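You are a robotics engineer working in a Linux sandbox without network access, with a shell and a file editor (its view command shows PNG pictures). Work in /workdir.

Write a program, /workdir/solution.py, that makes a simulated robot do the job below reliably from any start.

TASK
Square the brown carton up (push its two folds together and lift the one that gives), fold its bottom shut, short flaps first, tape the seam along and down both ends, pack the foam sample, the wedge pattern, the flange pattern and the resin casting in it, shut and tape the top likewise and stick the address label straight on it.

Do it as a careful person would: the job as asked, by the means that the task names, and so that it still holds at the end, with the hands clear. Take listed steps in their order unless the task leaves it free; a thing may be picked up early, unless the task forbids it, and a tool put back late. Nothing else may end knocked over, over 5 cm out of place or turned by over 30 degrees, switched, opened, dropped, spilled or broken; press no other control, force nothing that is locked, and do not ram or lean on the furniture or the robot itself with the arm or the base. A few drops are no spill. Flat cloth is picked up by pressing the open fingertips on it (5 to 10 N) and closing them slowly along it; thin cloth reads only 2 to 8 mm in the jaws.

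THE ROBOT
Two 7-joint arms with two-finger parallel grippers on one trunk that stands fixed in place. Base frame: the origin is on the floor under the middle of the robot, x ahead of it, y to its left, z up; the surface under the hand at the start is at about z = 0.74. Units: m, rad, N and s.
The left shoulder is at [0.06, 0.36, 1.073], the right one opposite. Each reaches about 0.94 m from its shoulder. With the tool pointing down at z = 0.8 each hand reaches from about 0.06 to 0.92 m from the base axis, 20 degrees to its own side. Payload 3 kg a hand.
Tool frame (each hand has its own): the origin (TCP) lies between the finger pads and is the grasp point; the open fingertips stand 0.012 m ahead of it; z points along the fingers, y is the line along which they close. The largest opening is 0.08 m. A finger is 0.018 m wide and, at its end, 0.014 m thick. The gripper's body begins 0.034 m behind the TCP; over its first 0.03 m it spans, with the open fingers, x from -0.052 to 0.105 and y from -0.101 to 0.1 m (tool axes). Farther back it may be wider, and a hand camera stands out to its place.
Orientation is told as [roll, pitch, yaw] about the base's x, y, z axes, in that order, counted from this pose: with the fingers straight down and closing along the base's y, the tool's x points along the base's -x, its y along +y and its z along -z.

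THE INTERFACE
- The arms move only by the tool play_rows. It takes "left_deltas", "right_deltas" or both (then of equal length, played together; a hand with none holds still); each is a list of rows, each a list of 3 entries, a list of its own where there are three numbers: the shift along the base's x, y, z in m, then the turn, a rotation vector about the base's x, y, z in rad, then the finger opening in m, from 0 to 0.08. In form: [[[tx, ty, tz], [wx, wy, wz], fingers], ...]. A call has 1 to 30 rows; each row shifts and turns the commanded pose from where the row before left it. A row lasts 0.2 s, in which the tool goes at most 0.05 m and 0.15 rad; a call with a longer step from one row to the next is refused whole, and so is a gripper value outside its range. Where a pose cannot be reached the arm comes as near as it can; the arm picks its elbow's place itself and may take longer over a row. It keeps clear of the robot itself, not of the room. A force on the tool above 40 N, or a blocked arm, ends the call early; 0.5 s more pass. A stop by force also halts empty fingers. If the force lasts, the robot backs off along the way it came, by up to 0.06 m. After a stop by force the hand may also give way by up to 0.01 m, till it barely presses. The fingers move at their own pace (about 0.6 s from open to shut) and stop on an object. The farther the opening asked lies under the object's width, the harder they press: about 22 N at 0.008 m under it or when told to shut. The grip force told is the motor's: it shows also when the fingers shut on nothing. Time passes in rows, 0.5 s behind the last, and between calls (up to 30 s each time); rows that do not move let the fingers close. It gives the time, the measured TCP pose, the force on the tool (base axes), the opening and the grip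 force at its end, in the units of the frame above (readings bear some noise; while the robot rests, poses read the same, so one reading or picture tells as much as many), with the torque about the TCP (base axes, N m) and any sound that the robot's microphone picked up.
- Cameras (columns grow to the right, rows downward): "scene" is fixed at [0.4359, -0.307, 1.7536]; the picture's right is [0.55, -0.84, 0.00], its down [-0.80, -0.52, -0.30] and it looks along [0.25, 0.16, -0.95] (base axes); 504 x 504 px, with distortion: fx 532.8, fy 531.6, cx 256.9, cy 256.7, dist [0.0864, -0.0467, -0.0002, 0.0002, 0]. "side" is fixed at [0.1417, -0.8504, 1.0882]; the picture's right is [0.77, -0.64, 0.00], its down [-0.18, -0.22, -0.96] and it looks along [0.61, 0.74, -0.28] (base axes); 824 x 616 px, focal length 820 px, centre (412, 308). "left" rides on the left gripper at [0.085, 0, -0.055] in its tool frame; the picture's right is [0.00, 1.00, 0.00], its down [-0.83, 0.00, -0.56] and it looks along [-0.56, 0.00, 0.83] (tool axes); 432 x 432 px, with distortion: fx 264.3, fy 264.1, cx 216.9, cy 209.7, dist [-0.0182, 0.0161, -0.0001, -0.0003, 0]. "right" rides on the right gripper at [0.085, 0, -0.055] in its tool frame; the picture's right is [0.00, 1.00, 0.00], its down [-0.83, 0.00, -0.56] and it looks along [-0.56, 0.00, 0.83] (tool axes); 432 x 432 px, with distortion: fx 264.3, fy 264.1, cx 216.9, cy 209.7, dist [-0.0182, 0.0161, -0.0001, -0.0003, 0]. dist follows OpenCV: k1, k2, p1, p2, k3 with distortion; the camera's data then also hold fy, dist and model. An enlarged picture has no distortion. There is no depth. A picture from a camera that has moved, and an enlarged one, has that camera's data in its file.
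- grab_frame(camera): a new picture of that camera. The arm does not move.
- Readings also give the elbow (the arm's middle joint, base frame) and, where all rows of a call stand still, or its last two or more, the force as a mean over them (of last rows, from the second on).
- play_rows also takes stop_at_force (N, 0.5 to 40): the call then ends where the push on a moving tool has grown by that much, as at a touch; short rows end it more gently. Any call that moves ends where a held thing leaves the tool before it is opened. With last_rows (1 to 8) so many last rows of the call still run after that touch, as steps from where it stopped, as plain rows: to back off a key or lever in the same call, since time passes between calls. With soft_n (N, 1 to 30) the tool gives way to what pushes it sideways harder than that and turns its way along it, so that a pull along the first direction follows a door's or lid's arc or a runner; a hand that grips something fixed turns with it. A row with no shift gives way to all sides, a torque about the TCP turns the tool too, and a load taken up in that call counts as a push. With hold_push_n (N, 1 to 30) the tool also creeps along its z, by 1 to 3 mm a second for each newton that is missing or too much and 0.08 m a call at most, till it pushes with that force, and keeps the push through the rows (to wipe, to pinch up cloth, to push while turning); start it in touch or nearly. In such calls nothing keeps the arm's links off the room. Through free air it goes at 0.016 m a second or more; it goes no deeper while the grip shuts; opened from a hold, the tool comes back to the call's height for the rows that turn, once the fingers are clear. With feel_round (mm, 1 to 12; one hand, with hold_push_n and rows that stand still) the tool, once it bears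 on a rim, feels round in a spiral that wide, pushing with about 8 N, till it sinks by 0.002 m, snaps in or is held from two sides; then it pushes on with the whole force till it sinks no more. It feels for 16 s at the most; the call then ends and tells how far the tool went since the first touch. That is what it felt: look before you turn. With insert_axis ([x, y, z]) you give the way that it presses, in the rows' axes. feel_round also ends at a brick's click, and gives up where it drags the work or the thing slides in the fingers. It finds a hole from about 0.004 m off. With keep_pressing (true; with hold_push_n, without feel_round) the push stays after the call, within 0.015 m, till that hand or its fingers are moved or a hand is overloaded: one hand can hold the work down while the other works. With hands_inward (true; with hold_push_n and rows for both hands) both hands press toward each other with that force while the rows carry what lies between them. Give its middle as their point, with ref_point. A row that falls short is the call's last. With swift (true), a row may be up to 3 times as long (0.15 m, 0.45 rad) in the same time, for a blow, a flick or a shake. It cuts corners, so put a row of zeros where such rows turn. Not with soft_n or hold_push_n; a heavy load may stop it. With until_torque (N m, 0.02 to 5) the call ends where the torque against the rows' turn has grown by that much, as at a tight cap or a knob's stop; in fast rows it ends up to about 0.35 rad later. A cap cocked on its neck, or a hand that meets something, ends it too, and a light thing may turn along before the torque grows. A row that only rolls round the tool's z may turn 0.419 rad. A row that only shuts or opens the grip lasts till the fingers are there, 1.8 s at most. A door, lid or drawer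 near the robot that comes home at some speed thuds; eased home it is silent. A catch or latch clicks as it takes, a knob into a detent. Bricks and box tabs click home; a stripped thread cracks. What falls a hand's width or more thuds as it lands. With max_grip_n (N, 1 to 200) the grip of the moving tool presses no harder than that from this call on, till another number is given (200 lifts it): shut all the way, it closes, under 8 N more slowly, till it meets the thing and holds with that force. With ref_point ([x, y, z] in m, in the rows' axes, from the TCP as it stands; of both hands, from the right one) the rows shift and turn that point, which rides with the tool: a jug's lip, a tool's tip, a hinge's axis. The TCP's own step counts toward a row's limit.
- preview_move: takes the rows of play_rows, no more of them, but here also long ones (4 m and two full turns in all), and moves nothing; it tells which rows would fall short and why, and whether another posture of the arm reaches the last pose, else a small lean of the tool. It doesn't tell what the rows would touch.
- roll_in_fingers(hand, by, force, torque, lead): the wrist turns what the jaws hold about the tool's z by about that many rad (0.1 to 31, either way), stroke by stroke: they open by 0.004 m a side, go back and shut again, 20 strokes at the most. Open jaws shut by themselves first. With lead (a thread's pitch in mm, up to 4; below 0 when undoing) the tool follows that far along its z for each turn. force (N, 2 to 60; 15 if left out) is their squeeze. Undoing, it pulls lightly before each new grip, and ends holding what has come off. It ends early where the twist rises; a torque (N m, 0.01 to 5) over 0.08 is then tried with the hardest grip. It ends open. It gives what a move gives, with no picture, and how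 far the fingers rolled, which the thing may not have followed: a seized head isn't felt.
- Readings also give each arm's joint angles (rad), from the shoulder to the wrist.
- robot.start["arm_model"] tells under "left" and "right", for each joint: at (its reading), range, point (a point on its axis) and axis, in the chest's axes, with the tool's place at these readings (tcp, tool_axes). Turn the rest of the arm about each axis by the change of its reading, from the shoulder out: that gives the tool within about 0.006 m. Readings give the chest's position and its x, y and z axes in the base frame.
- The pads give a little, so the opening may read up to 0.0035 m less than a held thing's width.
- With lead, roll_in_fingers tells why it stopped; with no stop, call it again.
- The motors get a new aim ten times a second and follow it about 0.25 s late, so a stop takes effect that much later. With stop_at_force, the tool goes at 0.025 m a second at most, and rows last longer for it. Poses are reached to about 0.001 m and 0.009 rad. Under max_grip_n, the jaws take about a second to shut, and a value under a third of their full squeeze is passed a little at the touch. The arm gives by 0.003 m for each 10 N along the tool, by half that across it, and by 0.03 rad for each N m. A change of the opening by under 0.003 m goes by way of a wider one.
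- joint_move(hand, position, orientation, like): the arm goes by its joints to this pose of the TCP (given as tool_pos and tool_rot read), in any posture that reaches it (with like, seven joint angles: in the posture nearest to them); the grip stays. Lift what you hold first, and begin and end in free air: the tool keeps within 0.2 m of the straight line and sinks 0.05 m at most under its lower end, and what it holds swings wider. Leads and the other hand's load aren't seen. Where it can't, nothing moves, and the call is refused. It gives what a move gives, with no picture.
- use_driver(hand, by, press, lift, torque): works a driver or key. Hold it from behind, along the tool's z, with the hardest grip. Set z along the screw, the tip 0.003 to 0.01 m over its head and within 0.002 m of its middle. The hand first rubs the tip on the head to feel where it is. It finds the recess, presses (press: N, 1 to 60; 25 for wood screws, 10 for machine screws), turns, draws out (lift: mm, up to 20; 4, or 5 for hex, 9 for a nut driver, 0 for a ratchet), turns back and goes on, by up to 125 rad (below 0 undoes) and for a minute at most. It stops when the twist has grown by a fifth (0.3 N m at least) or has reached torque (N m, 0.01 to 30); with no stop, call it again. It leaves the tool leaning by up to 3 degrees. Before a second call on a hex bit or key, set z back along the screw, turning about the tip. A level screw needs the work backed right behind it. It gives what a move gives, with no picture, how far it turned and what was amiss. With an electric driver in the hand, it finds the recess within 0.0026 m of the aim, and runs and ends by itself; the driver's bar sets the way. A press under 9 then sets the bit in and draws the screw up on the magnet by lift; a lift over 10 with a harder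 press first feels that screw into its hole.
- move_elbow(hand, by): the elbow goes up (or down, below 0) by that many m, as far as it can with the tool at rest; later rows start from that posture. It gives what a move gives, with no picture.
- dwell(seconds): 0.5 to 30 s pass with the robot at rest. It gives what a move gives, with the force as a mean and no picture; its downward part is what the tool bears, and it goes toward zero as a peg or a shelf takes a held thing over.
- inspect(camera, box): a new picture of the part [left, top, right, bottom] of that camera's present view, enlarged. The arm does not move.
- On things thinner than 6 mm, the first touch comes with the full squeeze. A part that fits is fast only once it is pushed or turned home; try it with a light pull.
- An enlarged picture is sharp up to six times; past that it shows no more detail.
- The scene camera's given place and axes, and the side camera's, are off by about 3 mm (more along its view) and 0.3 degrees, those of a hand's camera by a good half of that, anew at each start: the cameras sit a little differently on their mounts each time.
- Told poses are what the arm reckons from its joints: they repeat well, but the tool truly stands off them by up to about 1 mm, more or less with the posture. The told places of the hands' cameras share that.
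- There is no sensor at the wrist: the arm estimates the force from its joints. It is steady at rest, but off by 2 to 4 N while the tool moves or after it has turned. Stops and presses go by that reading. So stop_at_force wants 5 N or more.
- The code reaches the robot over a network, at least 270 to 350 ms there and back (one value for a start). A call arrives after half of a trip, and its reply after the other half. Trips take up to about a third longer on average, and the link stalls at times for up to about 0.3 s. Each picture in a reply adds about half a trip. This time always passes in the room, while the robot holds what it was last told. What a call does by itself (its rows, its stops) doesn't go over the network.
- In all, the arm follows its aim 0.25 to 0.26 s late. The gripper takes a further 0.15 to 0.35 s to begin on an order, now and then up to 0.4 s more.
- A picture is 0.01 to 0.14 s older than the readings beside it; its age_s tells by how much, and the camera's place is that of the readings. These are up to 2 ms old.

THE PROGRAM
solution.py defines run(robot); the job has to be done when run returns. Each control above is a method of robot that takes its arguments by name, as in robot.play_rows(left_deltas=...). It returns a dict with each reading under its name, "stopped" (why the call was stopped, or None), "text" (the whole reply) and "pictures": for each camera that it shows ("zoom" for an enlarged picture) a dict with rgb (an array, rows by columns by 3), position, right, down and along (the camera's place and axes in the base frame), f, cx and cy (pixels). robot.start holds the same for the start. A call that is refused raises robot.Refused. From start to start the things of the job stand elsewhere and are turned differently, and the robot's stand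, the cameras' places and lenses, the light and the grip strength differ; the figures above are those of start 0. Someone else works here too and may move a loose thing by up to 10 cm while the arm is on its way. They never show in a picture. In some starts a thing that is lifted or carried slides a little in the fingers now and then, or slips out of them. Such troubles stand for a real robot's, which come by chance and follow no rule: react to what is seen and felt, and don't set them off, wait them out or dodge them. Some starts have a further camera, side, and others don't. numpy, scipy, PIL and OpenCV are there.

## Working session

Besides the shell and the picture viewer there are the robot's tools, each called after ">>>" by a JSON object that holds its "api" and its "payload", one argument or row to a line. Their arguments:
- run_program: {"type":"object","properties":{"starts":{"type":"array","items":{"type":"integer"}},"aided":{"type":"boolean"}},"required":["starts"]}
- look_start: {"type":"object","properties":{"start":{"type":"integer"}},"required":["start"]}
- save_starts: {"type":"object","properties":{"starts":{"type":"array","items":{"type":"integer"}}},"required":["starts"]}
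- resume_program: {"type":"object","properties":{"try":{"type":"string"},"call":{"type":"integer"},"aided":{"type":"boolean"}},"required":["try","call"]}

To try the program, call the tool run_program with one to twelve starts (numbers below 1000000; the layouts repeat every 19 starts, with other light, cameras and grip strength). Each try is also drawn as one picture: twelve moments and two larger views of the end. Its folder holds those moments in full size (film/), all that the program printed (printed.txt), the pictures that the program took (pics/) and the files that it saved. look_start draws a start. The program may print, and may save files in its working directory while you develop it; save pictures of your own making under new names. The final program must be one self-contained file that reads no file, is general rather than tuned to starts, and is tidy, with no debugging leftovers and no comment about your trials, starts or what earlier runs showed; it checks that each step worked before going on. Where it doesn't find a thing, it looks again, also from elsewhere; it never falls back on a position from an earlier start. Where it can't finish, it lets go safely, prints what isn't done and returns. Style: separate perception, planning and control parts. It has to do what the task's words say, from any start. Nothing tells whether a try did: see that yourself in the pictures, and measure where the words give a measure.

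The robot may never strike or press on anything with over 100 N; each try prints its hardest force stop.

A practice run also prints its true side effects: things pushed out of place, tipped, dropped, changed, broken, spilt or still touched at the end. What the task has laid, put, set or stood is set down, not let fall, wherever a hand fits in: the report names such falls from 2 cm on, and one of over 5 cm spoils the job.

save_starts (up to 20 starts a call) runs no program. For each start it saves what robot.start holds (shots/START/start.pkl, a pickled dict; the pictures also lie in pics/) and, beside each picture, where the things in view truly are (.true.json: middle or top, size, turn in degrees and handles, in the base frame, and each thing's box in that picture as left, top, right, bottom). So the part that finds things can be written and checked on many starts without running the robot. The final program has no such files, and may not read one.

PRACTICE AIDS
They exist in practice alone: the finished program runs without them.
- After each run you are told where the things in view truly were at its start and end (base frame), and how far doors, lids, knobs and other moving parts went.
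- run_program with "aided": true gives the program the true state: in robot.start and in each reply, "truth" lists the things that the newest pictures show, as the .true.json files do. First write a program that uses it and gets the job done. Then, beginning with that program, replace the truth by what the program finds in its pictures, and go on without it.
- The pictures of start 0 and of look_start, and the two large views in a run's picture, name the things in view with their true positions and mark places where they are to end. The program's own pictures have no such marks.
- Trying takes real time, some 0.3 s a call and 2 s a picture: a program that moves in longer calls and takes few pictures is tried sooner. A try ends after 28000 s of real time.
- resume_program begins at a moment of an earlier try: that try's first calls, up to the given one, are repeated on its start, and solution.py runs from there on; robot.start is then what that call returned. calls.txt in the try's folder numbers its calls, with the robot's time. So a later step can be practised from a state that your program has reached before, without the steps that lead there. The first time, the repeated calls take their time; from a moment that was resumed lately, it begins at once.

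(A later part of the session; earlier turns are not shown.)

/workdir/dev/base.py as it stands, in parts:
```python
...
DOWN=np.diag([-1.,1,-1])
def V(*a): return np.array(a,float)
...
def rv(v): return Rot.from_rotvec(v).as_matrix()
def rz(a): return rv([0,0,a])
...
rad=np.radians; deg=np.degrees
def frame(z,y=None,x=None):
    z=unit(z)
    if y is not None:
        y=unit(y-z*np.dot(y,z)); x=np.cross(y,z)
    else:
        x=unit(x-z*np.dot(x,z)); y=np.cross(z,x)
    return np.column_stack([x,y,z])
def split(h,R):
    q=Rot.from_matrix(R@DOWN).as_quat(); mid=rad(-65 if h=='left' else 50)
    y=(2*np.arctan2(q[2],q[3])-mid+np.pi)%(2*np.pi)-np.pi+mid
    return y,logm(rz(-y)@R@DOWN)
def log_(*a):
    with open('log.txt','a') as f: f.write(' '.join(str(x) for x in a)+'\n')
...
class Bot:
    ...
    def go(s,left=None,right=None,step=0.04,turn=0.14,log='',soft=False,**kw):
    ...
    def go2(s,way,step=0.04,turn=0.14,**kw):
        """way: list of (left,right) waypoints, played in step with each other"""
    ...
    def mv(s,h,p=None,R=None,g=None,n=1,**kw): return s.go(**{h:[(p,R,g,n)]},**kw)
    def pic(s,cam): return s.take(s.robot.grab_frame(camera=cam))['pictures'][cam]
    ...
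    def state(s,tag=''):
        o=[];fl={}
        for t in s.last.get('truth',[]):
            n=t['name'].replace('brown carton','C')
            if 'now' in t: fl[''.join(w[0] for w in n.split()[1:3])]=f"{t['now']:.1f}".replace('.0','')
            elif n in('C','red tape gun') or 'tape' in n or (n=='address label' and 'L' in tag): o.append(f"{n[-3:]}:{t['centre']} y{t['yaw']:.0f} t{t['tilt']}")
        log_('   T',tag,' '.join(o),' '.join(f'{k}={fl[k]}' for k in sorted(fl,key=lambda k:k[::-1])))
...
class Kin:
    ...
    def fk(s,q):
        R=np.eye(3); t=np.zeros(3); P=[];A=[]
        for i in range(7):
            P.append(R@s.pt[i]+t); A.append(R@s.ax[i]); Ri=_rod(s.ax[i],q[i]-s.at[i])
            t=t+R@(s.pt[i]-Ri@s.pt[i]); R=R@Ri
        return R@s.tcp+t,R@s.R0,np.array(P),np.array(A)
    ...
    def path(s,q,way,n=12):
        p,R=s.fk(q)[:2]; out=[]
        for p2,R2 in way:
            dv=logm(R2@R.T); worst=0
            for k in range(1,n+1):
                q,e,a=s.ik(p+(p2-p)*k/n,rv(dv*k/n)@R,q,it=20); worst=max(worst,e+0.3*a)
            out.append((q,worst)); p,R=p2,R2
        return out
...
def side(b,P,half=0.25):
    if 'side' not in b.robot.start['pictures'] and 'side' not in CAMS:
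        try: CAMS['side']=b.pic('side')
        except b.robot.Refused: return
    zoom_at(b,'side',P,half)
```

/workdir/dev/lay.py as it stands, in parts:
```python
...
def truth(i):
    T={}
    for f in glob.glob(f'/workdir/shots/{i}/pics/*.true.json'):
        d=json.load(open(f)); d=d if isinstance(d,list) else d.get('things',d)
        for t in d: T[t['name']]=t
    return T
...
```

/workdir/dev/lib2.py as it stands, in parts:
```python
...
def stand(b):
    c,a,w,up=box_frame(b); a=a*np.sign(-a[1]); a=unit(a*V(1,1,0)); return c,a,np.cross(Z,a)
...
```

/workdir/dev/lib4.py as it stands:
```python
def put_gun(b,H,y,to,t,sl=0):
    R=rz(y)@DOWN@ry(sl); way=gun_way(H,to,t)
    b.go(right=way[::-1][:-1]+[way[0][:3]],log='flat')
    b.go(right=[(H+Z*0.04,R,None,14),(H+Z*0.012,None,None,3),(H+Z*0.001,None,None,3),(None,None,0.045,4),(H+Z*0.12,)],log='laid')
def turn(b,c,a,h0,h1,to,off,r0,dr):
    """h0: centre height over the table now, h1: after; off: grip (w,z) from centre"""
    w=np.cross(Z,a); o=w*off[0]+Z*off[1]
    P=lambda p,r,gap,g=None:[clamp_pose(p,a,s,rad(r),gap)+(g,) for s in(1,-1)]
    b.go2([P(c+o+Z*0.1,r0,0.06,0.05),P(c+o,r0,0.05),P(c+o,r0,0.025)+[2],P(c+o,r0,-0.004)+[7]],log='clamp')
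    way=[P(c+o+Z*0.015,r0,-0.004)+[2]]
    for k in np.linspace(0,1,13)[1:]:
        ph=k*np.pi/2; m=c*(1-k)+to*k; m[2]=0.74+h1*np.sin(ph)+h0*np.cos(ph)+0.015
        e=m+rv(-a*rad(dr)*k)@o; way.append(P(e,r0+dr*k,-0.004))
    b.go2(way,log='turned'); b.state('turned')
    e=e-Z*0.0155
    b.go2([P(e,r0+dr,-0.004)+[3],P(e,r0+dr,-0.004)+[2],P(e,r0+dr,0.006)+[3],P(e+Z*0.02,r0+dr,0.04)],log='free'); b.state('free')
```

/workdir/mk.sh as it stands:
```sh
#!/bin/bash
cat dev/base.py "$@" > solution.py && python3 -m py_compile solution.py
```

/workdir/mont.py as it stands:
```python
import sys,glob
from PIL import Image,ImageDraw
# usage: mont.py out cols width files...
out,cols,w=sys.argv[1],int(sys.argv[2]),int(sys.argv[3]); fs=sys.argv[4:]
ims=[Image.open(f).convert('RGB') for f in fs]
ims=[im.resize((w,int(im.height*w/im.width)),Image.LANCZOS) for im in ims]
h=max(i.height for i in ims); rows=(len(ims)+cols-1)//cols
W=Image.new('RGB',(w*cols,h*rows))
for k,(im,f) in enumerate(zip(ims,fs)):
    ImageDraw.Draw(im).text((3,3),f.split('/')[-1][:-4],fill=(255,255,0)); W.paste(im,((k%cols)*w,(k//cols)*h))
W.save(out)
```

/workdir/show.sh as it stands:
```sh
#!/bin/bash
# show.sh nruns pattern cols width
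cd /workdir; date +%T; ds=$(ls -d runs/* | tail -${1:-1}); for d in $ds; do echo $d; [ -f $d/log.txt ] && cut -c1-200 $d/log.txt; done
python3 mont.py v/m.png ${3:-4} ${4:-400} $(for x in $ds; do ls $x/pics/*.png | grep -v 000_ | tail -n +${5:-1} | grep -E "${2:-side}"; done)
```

View /workdir/v/m.png

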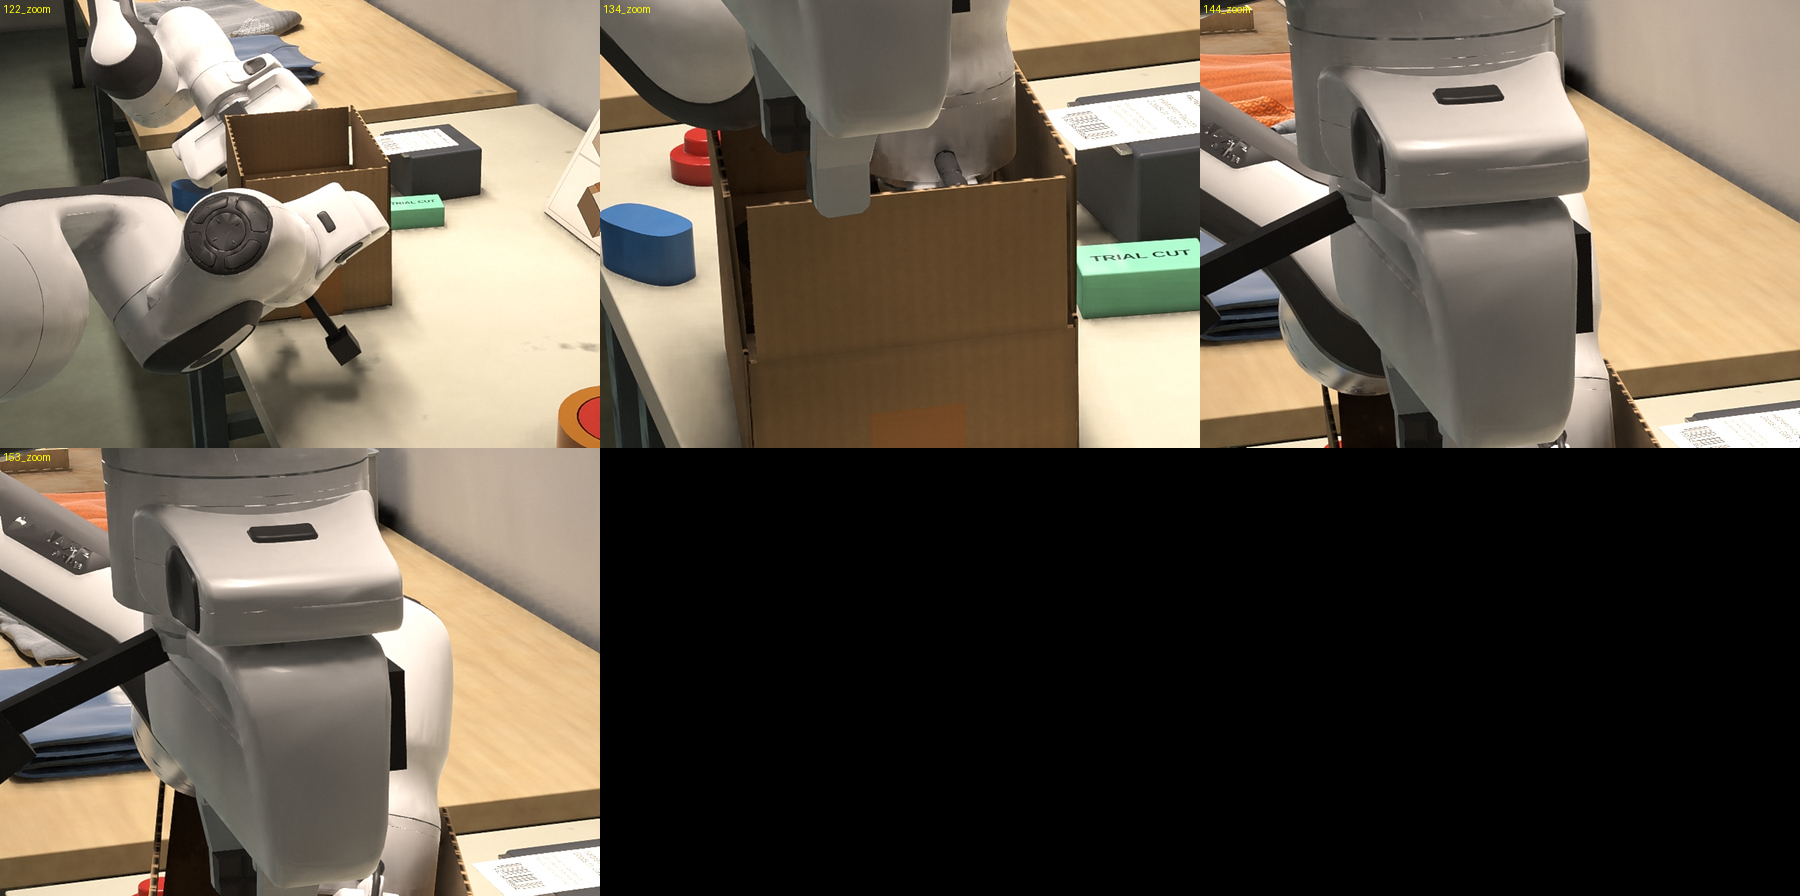

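```bash
cd /workdir
cat >> dev/lib4.py <<'E'
def flare(b,c,a,w,top=68):
    def P(s,psi,gap=0.0,up=0):
        out=s*w; be=rad(0 if s>0 else 35); psi=rad(psi); z=-Z*np.cos(be)-out*np.sin(be); R=frame(z,x=out)
        d=Z*np.cos(psi)+out*np.sin(psi); H=c+out*0.08+Z*0.048
        corner=H+d*0.08+z*0.025 if psi<be else H+d*0.055
        return corner-out*gap+Z*up-R@V(0.009,0,0.012),R,0.0
    S=lambda *k:[P(1,*k),P(-1,*k)]
    b.go2([[(P(1,0,0.01,0.08)[0]-a*0.05,)+P(1,0)[1:],(P(-1,0,0,0.08)[0]-w*0.05,)+P(-1,0)[1:]],S(0,0.01,0.05),S(0,0.01),S(0,0.002)]+[S(p) for p in np.linspace(6,top,11)],log='flare'); b.state('flared')
    b.go2([S(p) for p in np.linspace(top-10,15,5)]+[S(15,0,0.06)]); b.state('free')
    b.go(right=[(b.cmd['right'][0]+a*0.3-w*0.03+Z*0.05,)])
def grasp(b,name,xdir,phi,off=0,depth=0.014,dz=None,g=0.07):
    t=b.truth[name]; y=rad(t['yaw']); e=V(np.cos(y),np.sin(y),0) if 'flange' not in name else xdir
    e=e*np.sign(e@xdir); R=frame(-Z*np.cos(rad(phi))+e*np.sin(rad(phi)),x=e)
    h=2*(t['centre'][2]-0.74); p=V(*t['centre'][:2],0.74+h-depth+0.012)+e*off
    b.go(left=[(p+Z*0.2,R,g),(p+Z*0.03,),(p,None,None,3),(p,None,0.0,4)],log=name)
    b.go(left=[(p+Z*0.03,None,None,3),(p+Z*0.22,)]); return p[2]-0.74,R
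def pack(b,name,th,ph,da,dw,half,off=0):
    b.pic('scene'); c,a,w=stand(b)
    hz,_=grasp(b,name,-w,ph,off); g=b.r['left_gripper_width']
    R=rv(w*rad(-th))@rv(-a*rad(ph))@frame(-Z,x=-w); p=c+a*da+w*dw
    at=lambda z:V(p[0],p[1],z); z=0.748+hz*np.cos(rad(th))+half*abs(np.sin(rad(th)))+0.002
    b.go(left=[(at(1.02),R),(at(0.90),)]); b.mv('left',at(z+0.04),step=0.01); b.state()
    b.mv('left',at(z),stop_at_force=7); b.state(); log_(z)
    b.mv('left',g=g+0.012,n=4); b.go(left=[(at(z+0.04),None,None,4),(at(0.98),)]); b.state()
    b.pic('left'); t=b.truth[name]; d=V(*t['centre'])-c; log_(name,d@a,d@w,t['centre'][2],t['yaw'],t['tilt'])
E
cat > dev/e8.py <<'E'
def main(b,n):
    b.go(left=[(V(0.5,0.15,1.05),DOWN,0.045)],right=[(b.cmd['right'][0]+V(0,-0.05,0.15),),(V(0.45,-0.55,1.05),DOWN)])
    b.pic('scene'); c,a,w=stand(b); b.showq=True
    flare(b,c,a,w); b.showq=False; side(b,c+Z*0.06,0.2)
    b.mv('left',V(0.6,0.1,1.05),DOWN); b.pic('left')
    pack(b,'flange pattern',0,5,0,0.02,0.027)
    pack(b,'resin casting',0,25,0,-0.026,0.018,-0.014)
    pack(b,'wedge pattern',32,18,0.04,0,0.018)
    hz,R=grasp(b,'foam sample',V(-1,0,0),-20,0.025); q=V(0.62,0.15,0.741+hz); b.go(left=[(q+Z*0.2,),(q+Z*0.02,),(q,None,None,3),(q,None,0.07,4),(q+Z*0.15,)])
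    pack(b,'foam sample',-32,18,-0.04,0,0.0225)
E
./mk.sh dev/lib1.py dev/lib2.py dev/lib3.py dev/lib4.py dev/e8.py
```

```text
(no output)
```

>>> {"api": "resume_program", "payload": {
  "try": "029_start3",
  "call": 86,
  "aided": true
}}

```text
start 3: the program ran to its end; ended at 257 s after 3 calls; force stops 0; side effects: none; picture: runs/031_start3/film.png
truly, at the start (base frame, m): brown carton middle [0.65, -0.22, 0.742], turned -90.0 degrees; foam sample middle [0.761, -0.072, 0.755], turned -11.0 degrees; brown carton inside top [0.608, -0.22, 0.823], turned -90.0 degrees; wedge pattern middle [0.612, 0.115, 0.753], turned -134.0 degrees; flange pattern middle [0.59, -0.012, 0.755], turned 66.0 degrees; resin casting middle [0.489, 0.086, 0.757], turned 122.0 degrees; address label middle [0.805, 0.04, 0.815], turned -90.0 degrees; brown carton back bottom flap middle [0.561, -0.38, 0.751], turned to 0.0 degrees (shut 90.0, open 0.0); brown carton right bottom flap middle [0.565, -0.41, 0.745], turned to -0.0 degrees (shut 90.0, open 0.0); brown carton back wall middle [0.65, -0.38, 0.751], turned to 178.0 degrees (shut 90.0, open 0.0); brown carton right wall middle [0.65, -0.41, 0.745], turned to 2.0 degrees (shut 90.0, open 0.0); brown carton front bottom flap middle [0.561, -0.22, 0.742], turned to 0.0 degrees (shut 90.0, open 0.0); brown carton left bottom flap middle [0.565, -0.19, 0.748], turned to 0.0 degrees (shut 90.0, open 0.0); brown carton back top flap middle [0.739, -0.38, 0.751], turned to 0.0 degrees (shut 90.0, open 0.0); brown carton right top flap middle [0.735, -0.41, 0.745], turned to -0.0 degrees (shut 90.0, open 0.0); brown carton left wall middle [0.65, -0.19, 0.748], turned to 2.0 degrees (shut 90.0,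 open 0.0)
truly, at the end (base frame, m): brown carton middle [0.663, -0.176, 0.79], turned -98.0 degrees; foam sample middle [0.761, -0.072, 0.755], turned -11.0 degrees; wedge pattern middle [0.612, 0.115, 0.753], turned -134.0 degrees; flange pattern middle [0.56, 0.241, 0.755], turned 66.0 degrees; resin casting middle [0.489, 0.086, 0.757], turned 122.0 degrees; address label middle [0.805, 0.04, 0.815], turned -90.0 degrees; brown carton back top flap middle [0.502, -0.159, 0.879], turned to 1.4 degrees (shut 90.0, open 0.0); brown carton front top flap middle [0.663, -0.176, 0.879], turned to 1.0 degrees (shut 90.0, open 0.0); brown carton left top flap middle [0.597, -0.057, 0.875], turned to 0.0 degrees (shut 90.0, open 0.0); brown carton right top flap middle [0.568, -0.279, 0.875], turned to -0.0 degrees (shut 90.0, open 0.0); brown carton back wall middle [0.501, -0.159, 0.79], turned to 91.7 degrees (shut 90.0, open 0.0); brown carton left wall middle [0.597, -0.057, 0.79], turned to 88.3 degrees (shut 90.0, open 0.0); brown carton front bottom flap middle [0.623, -0.171, 0.742], turned to 90.2 degrees (shut 90.0, open 0.0); brown carton left bottom flap middle [0.592, -0.097, 0.746], turned to 89.9 degrees (shut 90.0, open 0.0); brown carton right wall middle [0.567, -0.279, 0.79], turned to 88.3 degrees (shut 90.0, open 0.0); brown carton back bottom flap middle [0.541, -0.165, 0.742], turned to 89.9 degrees (shut 90.0, open 0.0)
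truly, parts that move: brown carton back bottom flap turns from 90 (shut) to 0 (open) degrees: 0 at the start, 0 to 89.9 on the way, 89.9 at the end; brown carton right bottom flap turns from 90 (shut) to 0 (open) degrees: -0 at the start, -0 to 89.9 on the way, 89.9 at the end; brown carton back wall turns from 90 (shut) to 0 (open) degrees: 178 at the start, 91.7 to 178 on the way, 91.7 at the end; brown carton right wall turns from 90 (shut) to 0 (open) degrees: 2 at the start, 2 to 88.3 on the way, 88.3 at the end; brown carton front bottom flap turns from 90 (shut) to 0 (open) degrees: 0 at the start, 0 to 90.2 on the way, 90.2 at the end; brown carton left bottom flap turns from 90 (shut) to 0 (open) degrees: 0 at the start, 0 to 89.9 on the way, 89.9 at the end; brown carton back top flap turns from 90 (shut) to 0 (open) degrees: 0 at the start, 0 to 1.4 on the way, 1.4 at the end; brown carton right top flap turns from 90 (shut) to 0 (open) degrees: -0 at the start, -0 to -0 on the way, -0 at the end
```

```bash
cd /workdir; ./show.sh 1 'zoom|left' 4 430 | sed -E 's/ (bb|fb|lb|rb|bw|lw|rw)=[0-9.]+//g'
```

```text
07:18:08
runs/031_start3
[250]  l p501,149,1050 e0.6,-0.6,-0.3 a8 F-1,0,1 M0.0,-0.2,-0.0 w45.0  
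[250]  r p450,-550,1050 e-0.3,-0.2,-0.2 a7 F-0,2,1 M-0.1,0.0,0.1 w50.0  
[257] flare l p649,-135,978 e-53.4,49.3,107.7 a10 F-2,-1,6 M0.2,-0.5,-0.6 w0.0 q1.0,0.9,-0.5,1.0,0.4,1.3,-2.7 STOP stopped in row 30 (left hand): the arm was blocked (arm near the other
[257] flare r p478,-151,985 e25.3,-2.6,111.5 a7 F1,1,1 M-0.2,0.1,-0.1 w0.0 q-2.0,0.3,2.5,2.6,-1.3,0.5,1.7 STOP stopped in row 30 (left hand): the arm was blocked (arm near the other
   > left hand out of reach, approached as far as the arm can: row 30 (row 30: the arm would meet the other arm; short by 0.021 m and 0.0 rad)
   > right hand out of reach, approached as far as the arm can: row 30 (row 30: the arm would meet the other arm; short by 0.024 m and 0.0 rad)
   T abort C:[0.663, -0.176, 0.79] y-98 t90 bt=1.4 ft=1 lt=0 rt=-0
wall 14.878384828567505
```

View /workdir/v/m.png

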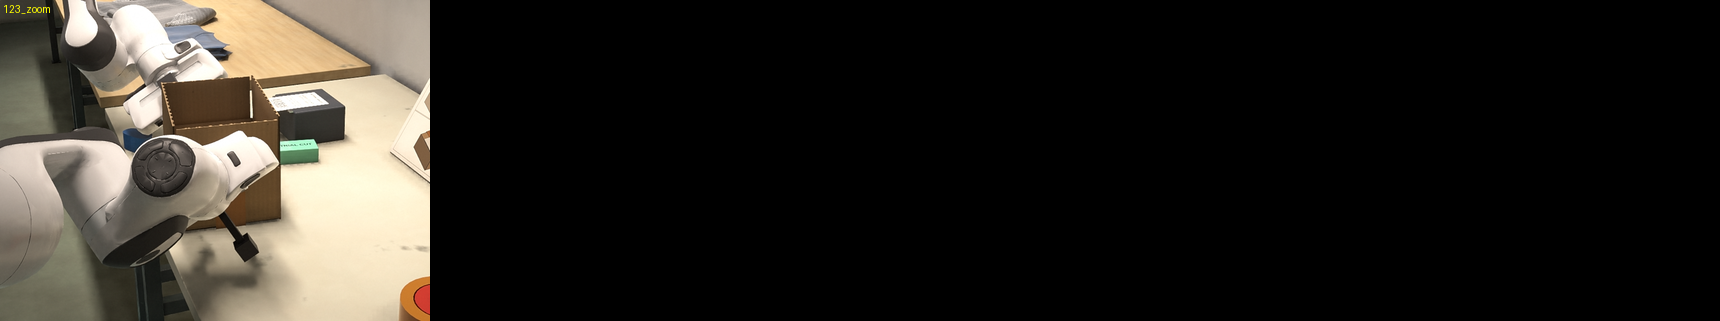

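```bash
cd /workdir; cat > /tmp/t.py <<'E'
import sys; sys.path.insert(0,'/workdir/dev')
from tools import *
for h,q in(('left',[1.0,0.9,-0.5,1.0,0.4,1.3,-2.7]),('right',[-2.0,0.3,2.5,2.6,-1.3,0.5,1.7])):
    p,R,P,A=KIN[h].fk(np.array(q)); print(h,p); print(np.c_[P,A].round(3))
print(KIN['left'].lo,KIN['left'].hi)
E
python3 /tmp/t.py; ls runs/031_start3/film | tail -3
```

```text
left [ 0.6413 -0.1539  0.9888]
[[ 0.06   0.36   1.073  0.     0.    -1.   ]
 [ 0.06   0.36   1.073  0.841  0.54   0.   ]
 [ 0.194  0.152  1.27  -0.423  0.659 -0.622]
 [ 0.251  0.135  1.213  0.577  0.725  0.376]
 [ 0.563 -0.103  1.193 -0.816  0.524  0.243]
 [ 0.563 -0.103  1.193  0.54   0.842 -0.002]
 [ 0.639 -0.152  1.089 -0.02   0.016  1.   ]]
right [ 0.4887 -0.1273  1.0205]
[[ 0.06  -0.36   1.073  0.     0.     1.   ]
 [ 0.06  -0.36   1.073  0.909 -0.416  0.   ]
 [ 0.021 -0.445  1.375 -0.123 -0.269  0.955]
 [ 0.092 -0.408  1.395 -0.49   0.853  0.177]
 [ 0.359 -0.211  1.184  0.55   0.461 -0.697]
 [ 0.359 -0.211  1.184 -0.783 -0.007 -0.623]
 [ 0.427 -0.125  1.099  0.623 -0.021 -0.782]]
[-2.8623 -1.7279 -2.8623  0.1047 -2.8623 -0.576  -3.6477] [2.8623 1.7279 2.8623 3.0369 2.8623 3.1241 2.0769]
09_257s.png
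10_257s.png
11_257s.png
```

View /workdir/runs/031_start3/film.png

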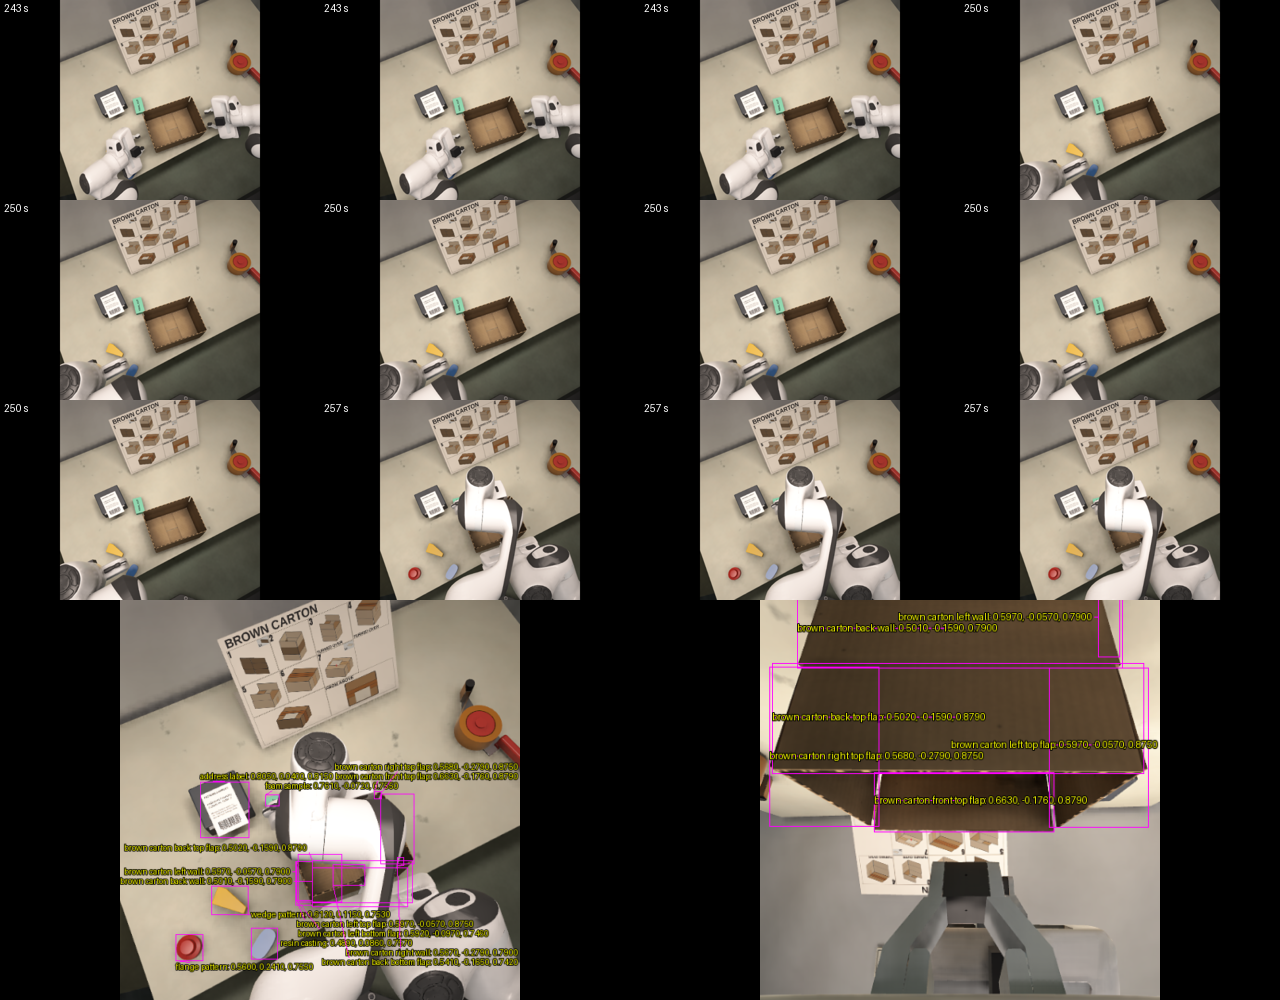

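```bash
cd /workdir; python3 - <<'E'
s=open('dev/lib4.py').read()
a=s.index('def flare'); b=s.index('def grasp')
s=s[:a]+'''def flare(b,c,a,w,top=68):
    def P(s,psi,gap=0.0,up=0):
        out=s*w; psi=rad(psi); d=Z*np.cos(psi)+out*np.sin(psi); H=c+out*0.08+Z*0.048
        if s>0: return H+d*0.057-out*gap+Z*up-frame(-Z+a*0.15,x=w)@V(0.009,0,0.012),frame(-Z+a*0.15,x=w),0.03
        be=rad(42); z=-Z*np.cos(be)+w*np.sin(be); R=rz(rad(24))@frame(z,x=out)
        corner=H+d*0.08+z*0.02 if psi<be else H+d*0.06
        return corner-out*gap+Z*up-R@V(0.009,0.014,0.012),R,0.0
    S=lambda *k:[P(1,*k),P(-1,*k)]
    b.go2([[(P(1,0,0.01,0.08)[0]-a*0.05,)+P(1,0)[1:],(P(-1,0,0,0.08)[0]-w*0.05+a*0.1,)+P(-1,0)[1:]]])
    b.go2([S(0,0.008,0.04),S(0,0.008),S(0,0.002)]+[S(p) for p in np.linspace(6,top,11)],log='flare'); b.state('flared')
    b.go2([S(p) for p in np.linspace(top-10,15,5)]+[S(15,0,0.06)]); b.state('free')
    b.go(right=[(b.cmd['right'][0]+a*0.3-w*0.03+Z*0.05,)])
'''+s[b:]
open('dev/lib4.py','w').write(s)
E
./mk.sh dev/lib1.py dev/lib2.py dev/lib3.py dev/lib4.py dev/e8.py
```

```text
(no output)
```

>>> {"api": "resume_program", "payload": {
  "try": "029_start3",
  "call": 86,
  "aided": true
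}}

```text
start 3: the program ran to its end; ended at 260 s after 4 calls; force stops 0; side effects: parcel front top is still touched; parcel back top is still touched; picture: runs/032_start3/film.png
truly, at the start (base frame, m): brown carton middle [0.65, -0.22, 0.742], turned -90.0 degrees; foam sample middle [0.761, -0.072, 0.755], turned -11.0 degrees; brown carton inside top [0.608, -0.22, 0.823], turned -90.0 degrees; wedge pattern middle [0.612, 0.115, 0.753], turned -134.0 degrees; flange pattern middle [0.59, -0.012, 0.755], turned 66.0 degrees; resin casting middle [0.489, 0.086, 0.757], turned 122.0 degrees; address label middle [0.805, 0.04, 0.815], turned -90.0 degrees; brown carton back bottom flap middle [0.561, -0.38, 0.751], turned to 0.0 degrees (shut 90.0, open 0.0); brown carton right bottom flap middle [0.565, -0.41, 0.745], turned to -0.0 degrees (shut 90.0, open 0.0); brown carton back wall middle [0.65, -0.38, 0.751], turned to 178.0 degrees (shut 90.0, open 0.0); brown carton right wall middle [0.65, -0.41, 0.745], turned to 2.0 degrees (shut 90.0, open 0.0); brown carton front bottom flap middle [0.561, -0.22, 0.742], turned to 0.0 degrees (shut 90.0, open 0.0); brown carton left bottom flap middle [0.565, -0.19, 0.748], turned to 0.0 degrees (shut 90.0, open 0.0); brown carton back top flap middle [0.739, -0.38, 0.751], turned to 0.0 degrees (shut 90.0, open 0.0); brown carton right top flap middle [0.735, -0.41, 0.745], turned to -0.0 degrees (shut 90.0, open 0.0); brown carton left wall middle [0.65, -0.19, 0.748], turned to 2.0 degrees (shut 90.0, open 0.0)
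truly, at the end (base frame, m): brown carton middle [0.669, -0.18, 0.79], turned -99.0 degrees; foam sample middle [0.761, -0.072, 0.755], turned -11.0 degrees; brown carton inside top [0.588, -0.168, 0.748], turned -99.0 degrees; wedge pattern middle [0.612, 0.115, 0.753], turned -134.0 degrees; flange pattern middle [0.56, 0.241, 0.755], turned 66.0 degrees; resin casting middle [0.489, 0.086, 0.757], turned 122.0 degrees; address label middle [0.805, 0.04, 0.815], turned -90.0 degrees; brown carton front top flap middle [0.684, -0.182, 0.876], turned to -22.1 degrees (shut 90.0, open 0.0); brown carton back top flap middle [0.48, -0.156, 0.87], turned to -40.0 degrees (shut 90.0, open 0.0); brown carton back wall middle [0.506, -0.16, 0.79], turned to 91.7 degrees (shut 90.0, open 0.0); brown carton left top flap middle [0.604, -0.059, 0.875], turned to 0.0 degrees (shut 90.0, open 0.0); brown carton right top flap middle [0.571, -0.281, 0.875], turned to -0.0 degrees (shut 90.0, open 0.0); brown carton front bottom flap middle [0.628, -0.174, 0.742], turned to 90.1 degrees (shut 90.0, open 0.0); brown carton back bottom flap middle [0.546, -0.166, 0.742], turned to 89.9 degrees (shut 90.0, open 0.0); brown carton left wall middle [0.604, -0.059, 0.79], turned to 88.3 degrees (shut 90.0, open 0.0); brown carton right wall middle [0.57, -0.281, 0.79], turned to 88.3 degrees (shut 90.0, open 0.0)
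truly, parts that move: brown carton back bottom flap turns from 90 (shut) to 0 (open) degrees: 0 at the start, 0 to 89.9 on the way, 89.9 at the end; brown carton right bottom flap turns from 90 (shut) to 0 (open) degrees: -0 at the start, -0 to 89.9 on the way, 89.9 at the end; brown carton back wall turns from 90 (shut) to 0 (open) degrees: 178 at the start, 91.7 to 178 on the way, 91.7 at the end; brown carton right wall turns from 90 (shut) to 0 (open) degrees: 2 at the start, 2 to 88.3 on the way, 88.3 at the end; brown carton front bottom flap turns from 90 (shut) to 0 (open) degrees: 0 at the start, 0 to 90.2 on the way, 90.1 at the end; brown carton left bottom flap turns from 90 (shut) to 0 (open) degrees: 0 at the start, 0 to 89.9 on the way, 89.9 at the end; brown carton back top flap turns from 90 (shut) to 0 (open) degrees: 0 at the start, -40 to 1.4 on the way, -40 at the end; brown carton right top flap turns from 90 (shut) to 0 (open) degrees: -0 at the start, -0 to -0 on the way, -0 at the end
```

```bash
cd /workdir; ./show.sh 1 'zoom|left' 4 430 | sed -E 's/ (bb|fb|lb|rb|bw|lw|rw)=[0-9.]+//g'
```

```text
07:20:32
runs/032_start3
[250]  l p501,149,1050 e0.6,-0.6,-0.3 a8 F-1,0,1 M0.0,-0.2,-0.0 w45.0  
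[250]  r p450,-550,1050 e-0.3,-0.2,-0.2 a7 F-0,2,1 M-0.1,0.0,0.1 w50.0  
[257]  l p649,-124,986 e-0.7,-0.2,-1.3 a3 F-3,-2,7 M0.4,-0.4,-0.6 w30.0 q1.0,0.8,-0.5,1.2,0.5,1.2,-2.8 
[257]  r p456,-266,997 e0.6,-2.0,-1.3 a7 F-1,0,-0 M-0.1,-0.1,0.0 w0.0 q-2.3,0.5,2.2,2.8,-1.9,0.2,1.4 
[260] flare l p679,-181,901 e-25.2,1.4,29.5 a3 F-8,-2,14 M0.4,-0.6,-0.5 w29.5 q0.8,1.3,-0.4,0.5,0.5,1.3,-2.7 
[260] flare r p473,-167,901 e22.7,-5.1,25.7 a7 F4,-2,5 M0.1,0.4,-0.1 w0.0 q-1.3,0.7,1.5,2.7,-2.2,0.7,1.8 
   > left hand out of reach, approached as far as the arm can: row 12 (row 12: the arm is stretched; short by 0.006 m and 0.0 rad)
   T abort C:[0.669, -0.18, 0.79] y-99 t90 bt=-40 ft=-22.1 lt=0 rt=-0
wall 16.623396396636963
```

```bash
cd /workdir; python3 - <<'E'
s=open('dev/lib4.py').read()
s=s.replace("if s>0: return H+d*0.057-out*gap+Z*up-frame(-Z+a*0.15,x=w)@V(0.009,0,0.012),frame(-Z+a*0.15,x=w),0.03","""if s>0:
            R=frame(-Z+a*0.15+w*(0.05+0.38*psi),x=w); return H+d*0.057-out*gap+Z*up-R@V(0.009,0,0.012),R,0.03""")
open('dev/lib4.py','w').write(s)
E
./mk.sh dev/lib1.py dev/lib2.py dev/lib3.py dev/lib4.py dev/e8.py
```

```text
(no output)
```

>>> {"api": "resume_program", "payload": {
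  "try": "029_start3",
  "call": 86,
  "aided": true
}}

```text
start 3: the program ran to its end; ended at 308 s after 23 calls; force stops 0; side effects: sample casting is still touched; picture: runs/033_start3/film.png
truly, at the start (base frame, m): brown carton middle [0.65, -0.22, 0.742], turned -90.0 degrees; foam sample middle [0.761, -0.072, 0.755], turned -11.0 degrees; brown carton inside top [0.608, -0.22, 0.823], turned -90.0 degrees; wedge pattern middle [0.612, 0.115, 0.753], turned -134.0 degrees; flange pattern middle [0.59, -0.012, 0.755], turned 66.0 degrees; resin casting middle [0.489, 0.086, 0.757], turned 122.0 degrees; address label middle [0.805, 0.04, 0.815], turned -90.0 degrees; brown carton back bottom flap middle [0.561, -0.38, 0.751], turned to 0.0 degrees (shut 90.0, open 0.0); brown carton right bottom flap middle [0.565, -0.41, 0.745], turned to -0.0 degrees (shut 90.0, open 0.0); brown carton back wall middle [0.65, -0.38, 0.751], turned to 178.0 degrees (shut 90.0, open 0.0); brown carton right wall middle [0.65, -0.41, 0.745], turned to 2.0 degrees (shut 90.0, open 0.0); brown carton front bottom flap middle [0.561, -0.22, 0.742], turned to 0.0 degrees (shut 90.0, open 0.0); brown carton left bottom flap middle [0.565, -0.19, 0.748], turned to 0.0 degrees (shut 90.0, open 0.0); brown carton back top flap middle [0.739, -0.38, 0.751], turned to 0.0 degrees (shut 90.0, open 0.0); brown carton right top flap middle [0.735, -0.41, 0.745], turned to -0.0 degrees (shut 90.0, open 0.0); brown carton left wall middle [0.65, -0.19, 0.748], turned to 2.0 degrees (shut 90.0, open 0.0)
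truly, at the end (base frame, m): brown carton middle [0.668, -0.179, 0.79], turned -98.0 degrees; foam sample middle [0.761, -0.072, 0.755], turned -11.0 degrees; brown carton inside top [0.587, -0.167, 0.748], turned -98.0 degrees; wedge pattern middle [0.612, 0.115, 0.753], turned -134.0 degrees; flange pattern middle [0.604, -0.174, 0.759], turned 66.0 degrees; resin casting middle [0.54, -0.142, 1.002], turned 167.0 degrees; address label middle [0.805, 0.04, 0.815], turned -90.0 degrees; brown carton back top flap middle [0.483, -0.157, 0.872], turned to -33.2 degrees (shut 90.0, open 0.0); brown carton left top flap middle [0.602, -0.059, 0.875], turned to 0.0 degrees (shut 90.0, open 0.0); brown carton right top flap middle [0.571, -0.28, 0.875], turned to -0.0 degrees (shut 90.0, open 0.0); brown carton front top flap middle [0.688, -0.182, 0.873], turned to -30.5 degrees (shut 90.0, open 0.0); brown carton back wall middle [0.505, -0.16, 0.79], turned to 91.7 degrees (shut 90.0, open 0.0); brown carton left wall middle [0.602, -0.059, 0.79], turned to 88.3 degrees (shut 90.0, open 0.0); brown carton right wall middle [0.571, -0.28, 0.79], turned to 88.3 degrees (shut 90.0, open 0.0); brown carton back bottom flap middle [0.545, -0.166, 0.742], turned to 90.0 degrees (shut 90.0, open 0.0); brown carton left bottom flap middle [0.597, -0.099, 0.746], turned to 89.8 degrees (shut 90.0, open 0.0)
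truly, parts that move: brown carton back bottom flap turns from 90 (shut) to 0 (open) degrees: 0 at the start, 0 to 90 on the way, 90 at the end; brown carton right bottom flap turns from 90 (shut) to 0 (open) degrees: -0 at the start, -0 to 89.9 on the way, 89.8 at the end; brown carton back wall turns from 90 (shut) to 0 (open) degrees: 178 at the start, 91.7 to 178 on the way, 91.7 at the end; brown carton right wall turns from 90 (shut) to 0 (open) degrees: 2 at the start, 2 to 88.3 on the way, 88.3 at the end; brown carton front bottom flap turns from 90 (shut) to 0 (open) degrees: 0 at the start, 0 to 90.2 on the way, 90.1 at the end; brown carton left bottom flap turns from 90 (shut) to 0 (open) degrees: 0 at the start, 0 to 89.9 on the way, 89.8 at the end; brown carton back top flap turns from 90 (shut) to 0 (open) degrees: 0 at the start, -68.9 to 1.4 on the way, -33.2 at the end; brown carton right top flap turns from 90 (shut) to 0 (open) degrees: -0 at the start, -0 to -0 on the way, -0 at the end
```

```bash
cd /workdir; ./show.sh 1 'zoom|left' 4 430 | sed -E 's/ (bb|fb|lb|rb|bw|lw|rw)=[0-9.]+//g'
```

```text
07:22:43
runs/033_start3
[250]  l p501,150,1050 e0.6,-0.3,-0.1 a6 F-1,0,1 M0.0,-0.3,-0.0 w45.0  
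[250]  r p450,-551,1050 e-0.4,-0.9,-0.1 a2 F-1,2,1 M-0.2,0.0,0.1 w50.0  
[257]  l p649,-125,986 e0.1,-0.4,-0.6 a4 F-3,-2,7 M0.3,-0.4,-0.6 w30.0 q1.0,0.8,-0.5,1.3,0.5,1.1,-2.8 
[257]  r p455,-265,997 e0.2,-1.4,-1.3 a7 F0,-1,0 M0.1,0.0,0.1 w0.0 q-2.3,0.5,2.2,2.8,-1.9,0.2,1.4 
[261] flare l p702,-184,872 e1.5,-1.6,5.6 a10 F-4,-1,16 M0.3,-0.3,-0.5 w29.5 q1.1,1.1,-0.6,1.2,0.5,0.5,-2.7 
[261] flare r p452,-164,876 e2.1,-2.1,0.2 a8 F6,1,6 M0.0,0.3,-0.1 w0.0 q-1.2,0.9,1.5,2.7,-2.3,0.8,1.8 
   T flared C:[0.668, -0.179, 0.79] y-98 t90 bt=-68.9 ft=-64.2 lt=0 rt=-0
[263]  l p666,-177,962 e0.6,0.3,-1.4 a3 F-3,-1,7 M0.4,-0.4,-0.6 w30.0 q1.0,0.9,-0.5,1.1,0.5,1.0,-2.7 
[263]  r p499,-171,974 e1.1,-2.3,-1.6 a9 F1,0,-0 M0.1,0.1,-0.1 w0.0 q-1.5,0.8,1.7,2.7,-2.0,0.7,1.5 
   T free C:[0.668, -0.179, 0.79] y-98 t90 bt=-33.2 ft=-30.5 lt=0 rt=-0
[267]  r p427,-463,1025 e0.3,-1.3,-0.6 a7 F-1,1,0 M-0.0,0.1,-0.0 w0.0 q-2.8,0.4,2.2,2.6,-2.4,-0.4,1.5 
[274]  l p601,100,1050 e0.7,0.0,0.3 a9 F0,-0,0 M-0.0,-0.1,0.0 w30.0  
[280] flange pattern l p561,241,770 e1.0,-0.1,2.4 a8 F1,0,5 M0.1,-0.1,-0.1 w32.8  
[282]  l p560,241,988 e0.4,0.4,-0.3 a6 F-1,1,1 M-0.1,-0.2,-0.1 w32.8  
[286]  l p607,-172,900 e0.4,0.3,0.1 a4 F0,-1,-0 M0.0,-0.1,-0.1 w32.5  
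[289]  l p607,-173,818 e0.2,-0.2,-0.0 a3 F-1,-0,1 M-0.1,-0.3,-0.1 w32.5  
   T  C:[0.668, -0.179, 0.79] y-98 t90 ft=-30.5 rt=-0
[291]  l p607,-172,778 e0.7,0.4,-0.1 a3 F-1,0,0 M0.0,0.1,0.1 w32.5  
   T  C:[0.668, -0.179, 0.79] y-98 t90 ft=-30.5 rt=-0
0.778
[293]  l p607,-172,778 e0.6,0.3,0.0 a3 F-0,0,0 M0.0,0.1,0.1 w44.5  
[296]  l p607,-172,980 e0.4,0.3,0.3 a4 F0,0,-0 M0.0,0.0,-0.1 w44.5  
   T  C:[0.668, -0.179, 0.79] y-98 t90 bt=-33.2 ft=-30.5 lt=0 rt=-0
flange pattern 0.00158243859092749 0.017641766905289825 0.759 66.0 0
[303] resin casting l p497,74,772 e0.5,0.4,0.3 a5 F-1,-1,3 M0.0,-0.2,-0.4 w35.0  
[305]  l p497,75,993 e0.8,0.9,0.7 a5 F-1,0,0 M0.1,-0.1,-0.3 w35.0  
[308]  l p555,-144,1017 e-5.6,22.2,117.1 a82 F-0,0,-1 M0.1,0.1,-0.0 w35.0  
   > left hand out of reach, approached as far as the arm can: row 7 (row 7: the arm is stretched; short by 0.023 m and 0.07 rad)
   T abort C:[0.668, -0.179, 0.79] y-98 t90 bt=-33.2 ft=-30.5 lt=0 rt=-0
wall 78.78665924072266
```

```bash
cd /workdir; python3 - <<'E'
s=open('dev/lib4.py').read()
s=s.replace("grasp(b,name,-w,ph,off)","grasp(b,name,w,ph,off)").replace("R=rv(w*rad(-th))@rv(-a*rad(ph))@frame(-Z,x=-w); p=c+a*da+w*dw","R=rv(w*rad(-th))@rv(a*rad(ph))@frame(-Z,x=w); p=c+a*da-w*dw")
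open('dev/lib4.py','w').write(s)
s=open('dev/e8.py').read().split('\n')
s=[s[0],"    b.pic('scene')"]+s[4:]
s='\n'.join(s).replace("V(-1,0,0),-20,0.025","V(1,0,0),25,-0.025")
open('dev/e8.py','w').write(s); print(s)
E
./mk.sh dev/lib1.py dev/lib2.py dev/lib3.py dev/lib4.py dev/e8.py; sed -n 86,96p runs/033_start3/calls.txt
```

```text
def main(b,n):
    b.pic('scene')
    b.mv('left',V(0.6,0.1,1.05),DOWN); b.pic('left')
    pack(b,'flange pattern',0,5,0,0.02,0.027)
    pack(b,'resin casting',0,25,0,-0.026,0.018,-0.014)
    pack(b,'wedge pattern',32,18,0.04,0,0.018)
    hz,R=grasp(b,'foam sample',V(1,0,0),25,-0.025); q=V(0.62,0.15,0.741+hz); b.go(left=[(q+Z*0.2,),(q+Z*0.02,),(q,None,None,3),(q,None,0.07,4),(q+Z*0.15,)])
    pack(b,'foam sample',-32,18,-0.04,0,0.0225)

86 243.7 s inspect
87 249.6 s play_rows
88 249.9 s grab_frame
89 256.6 s play_rows
90 260.9 s play_rows
91 263.1 s play_rows
92 266.8 s play_rows
93 267.2 s grab_frame
94 267.7 s inspect
95 273.9 s play_rows
96 274.2 s grab_frame
```

>>> {"api": "resume_program", "payload": {
  "try": "033_start3",
  "call": 92,
  "aided": true
}}

```text
start 3: the program ran to its end; ended at 348 s after 32 calls; force stops 1, the hardest at 40 N; side effects: parcel front top is still touched; parcel left top is still touched; picture: runs/034_start3/film.png
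truly, at the start (base frame, m): brown carton middle [0.65, -0.22, 0.742], turned -90.0 degrees; foam sample middle [0.761, -0.072, 0.755], turned -11.0 degrees; brown carton inside top [0.608, -0.22, 0.823], turned -90.0 degrees; wedge pattern middle [0.612, 0.115, 0.753], turned -134.0 degrees; flange pattern middle [0.59, -0.012, 0.755], turned 66.0 degrees; resin casting middle [0.489, 0.086, 0.757], turned 122.0 degrees; address label middle [0.805, 0.04, 0.815], turned -90.0 degrees; brown carton back bottom flap middle [0.561, -0.38, 0.751], turned to 0.0 degrees (shut 90.0, open 0.0); brown carton right bottom flap middle [0.565, -0.41, 0.745], turned to -0.0 degrees (shut 90.0, open 0.0); brown carton back wall middle [0.65, -0.38, 0.751], turned to 178.0 degrees (shut 90.0, open 0.0); brown carton right wall middle [0.65, -0.41, 0.745], turned to 2.0 degrees (shut 90.0, open 0.0); brown carton front bottom flap middle [0.561, -0.22, 0.742], turned to 0.0 degrees (shut 90.0, open 0.0); brown carton left bottom flap middle [0.565, -0.19, 0.748], turned to 0.0 degrees (shut 90.0, open 0.0); brown carton back top flap middle [0.739, -0.38, 0.751], turned to 0.0 degrees (shut 90.0, open 0.0); brown carton right top flap middle [0.735, -0.41, 0.745], turned to -0.0 degrees (shut 90.0, open 0.0); brown carton left wall middle [0.65, -0.19, 0.748], turned to 2.0 degrees (shut 90.0, open 0.0)
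truly, at the end (base frame, m): brown carton middle [0.7, -0.194, 0.79], turned -100.0 degrees; foam sample middle [0.761, -0.071, 0.755], turned -12.0 degrees; brown carton inside top [0.62, -0.179, 0.748], turned -100.0 degrees; wedge pattern middle [0.635, 0.166, 0.753], turned -134.0 degrees; flange pattern middle [0.589, -0.175, 0.759], turned 66.0 degrees; resin casting middle [0.645, -0.177, 0.769], turned 172.0 degrees; address label middle [0.805, 0.04, 0.815], turned -90.0 degrees; brown carton left top flap middle [0.638, -0.072, 0.875], turned to 1.2 degrees (shut 90.0, open 0.0); brown carton front top flap middle [0.721, -0.197, 0.873], turned to -31.8 degrees (shut 90.0, open 0.0); brown carton left wall middle [0.639, -0.071, 0.79], turned to 88.3 degrees (shut 90.0, open 0.0); label feeder middle [0.831, 0.04, 0.777], turned -90.0 degrees; brown carton left bottom flap middle [0.633, -0.112, 0.745], turned to 89.8 degrees (shut 90.0, open 0.0); brown carton front bottom flap middle [0.66, -0.186, 0.742], turned to 90.1 degrees (shut 90.0, open 0.0); brown carton back top flap middle [0.516, -0.165, 0.872], turned to -33.0 degrees (shut 90.0, open 0.0); brown carton back bottom flap middle [0.578, -0.176, 0.742], turned to 90.0 degrees (shut 90.0, open 0.0); brown carton back wall middle [0.538, -0.169, 0.79], turned to 91.7 degrees (shut 90.0, open 0.0)
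truly, parts that move: brown carton back bottom flap turns from 90 (shut) to 0 (open) degrees: 0 at the start, 0 to 90 on the way, 90 at the end; brown carton right bottom flap turns from 90 (shut) to 0 (open) degrees: -0 at the start, -0 to 89.9 on the way, 89.8 at the end; brown carton back wall turns from 90 (shut) to 0 (open) degrees: 178 at the start, 91.7 to 178 on the way, 91.7 at the end; brown carton right wall turns from 90 (shut) to 0 (open) degrees: 2 at the start, 2 to 88.3 on the way, 88.3 at the end; brown carton front bottom flap turns from 90 (shut) to 0 (open) degrees: 0 at the start, 0 to 90.2 on the way, 90.1 at the end; brown carton left bottom flap turns from 90 (shut) to 0 (open) degrees: 0 at the start, 0 to 89.9 on the way, 89.8 at the end; brown carton back top flap turns from 90 (shut) to 0 (open) degrees: 0 at the start, -68.9 to 1.4 on the way, -33 at the end; brown carton right top flap turns from 90 (shut) to 0 (open) degrees: -0 at the start, -0 to -0 on the way, -0 at the end
```

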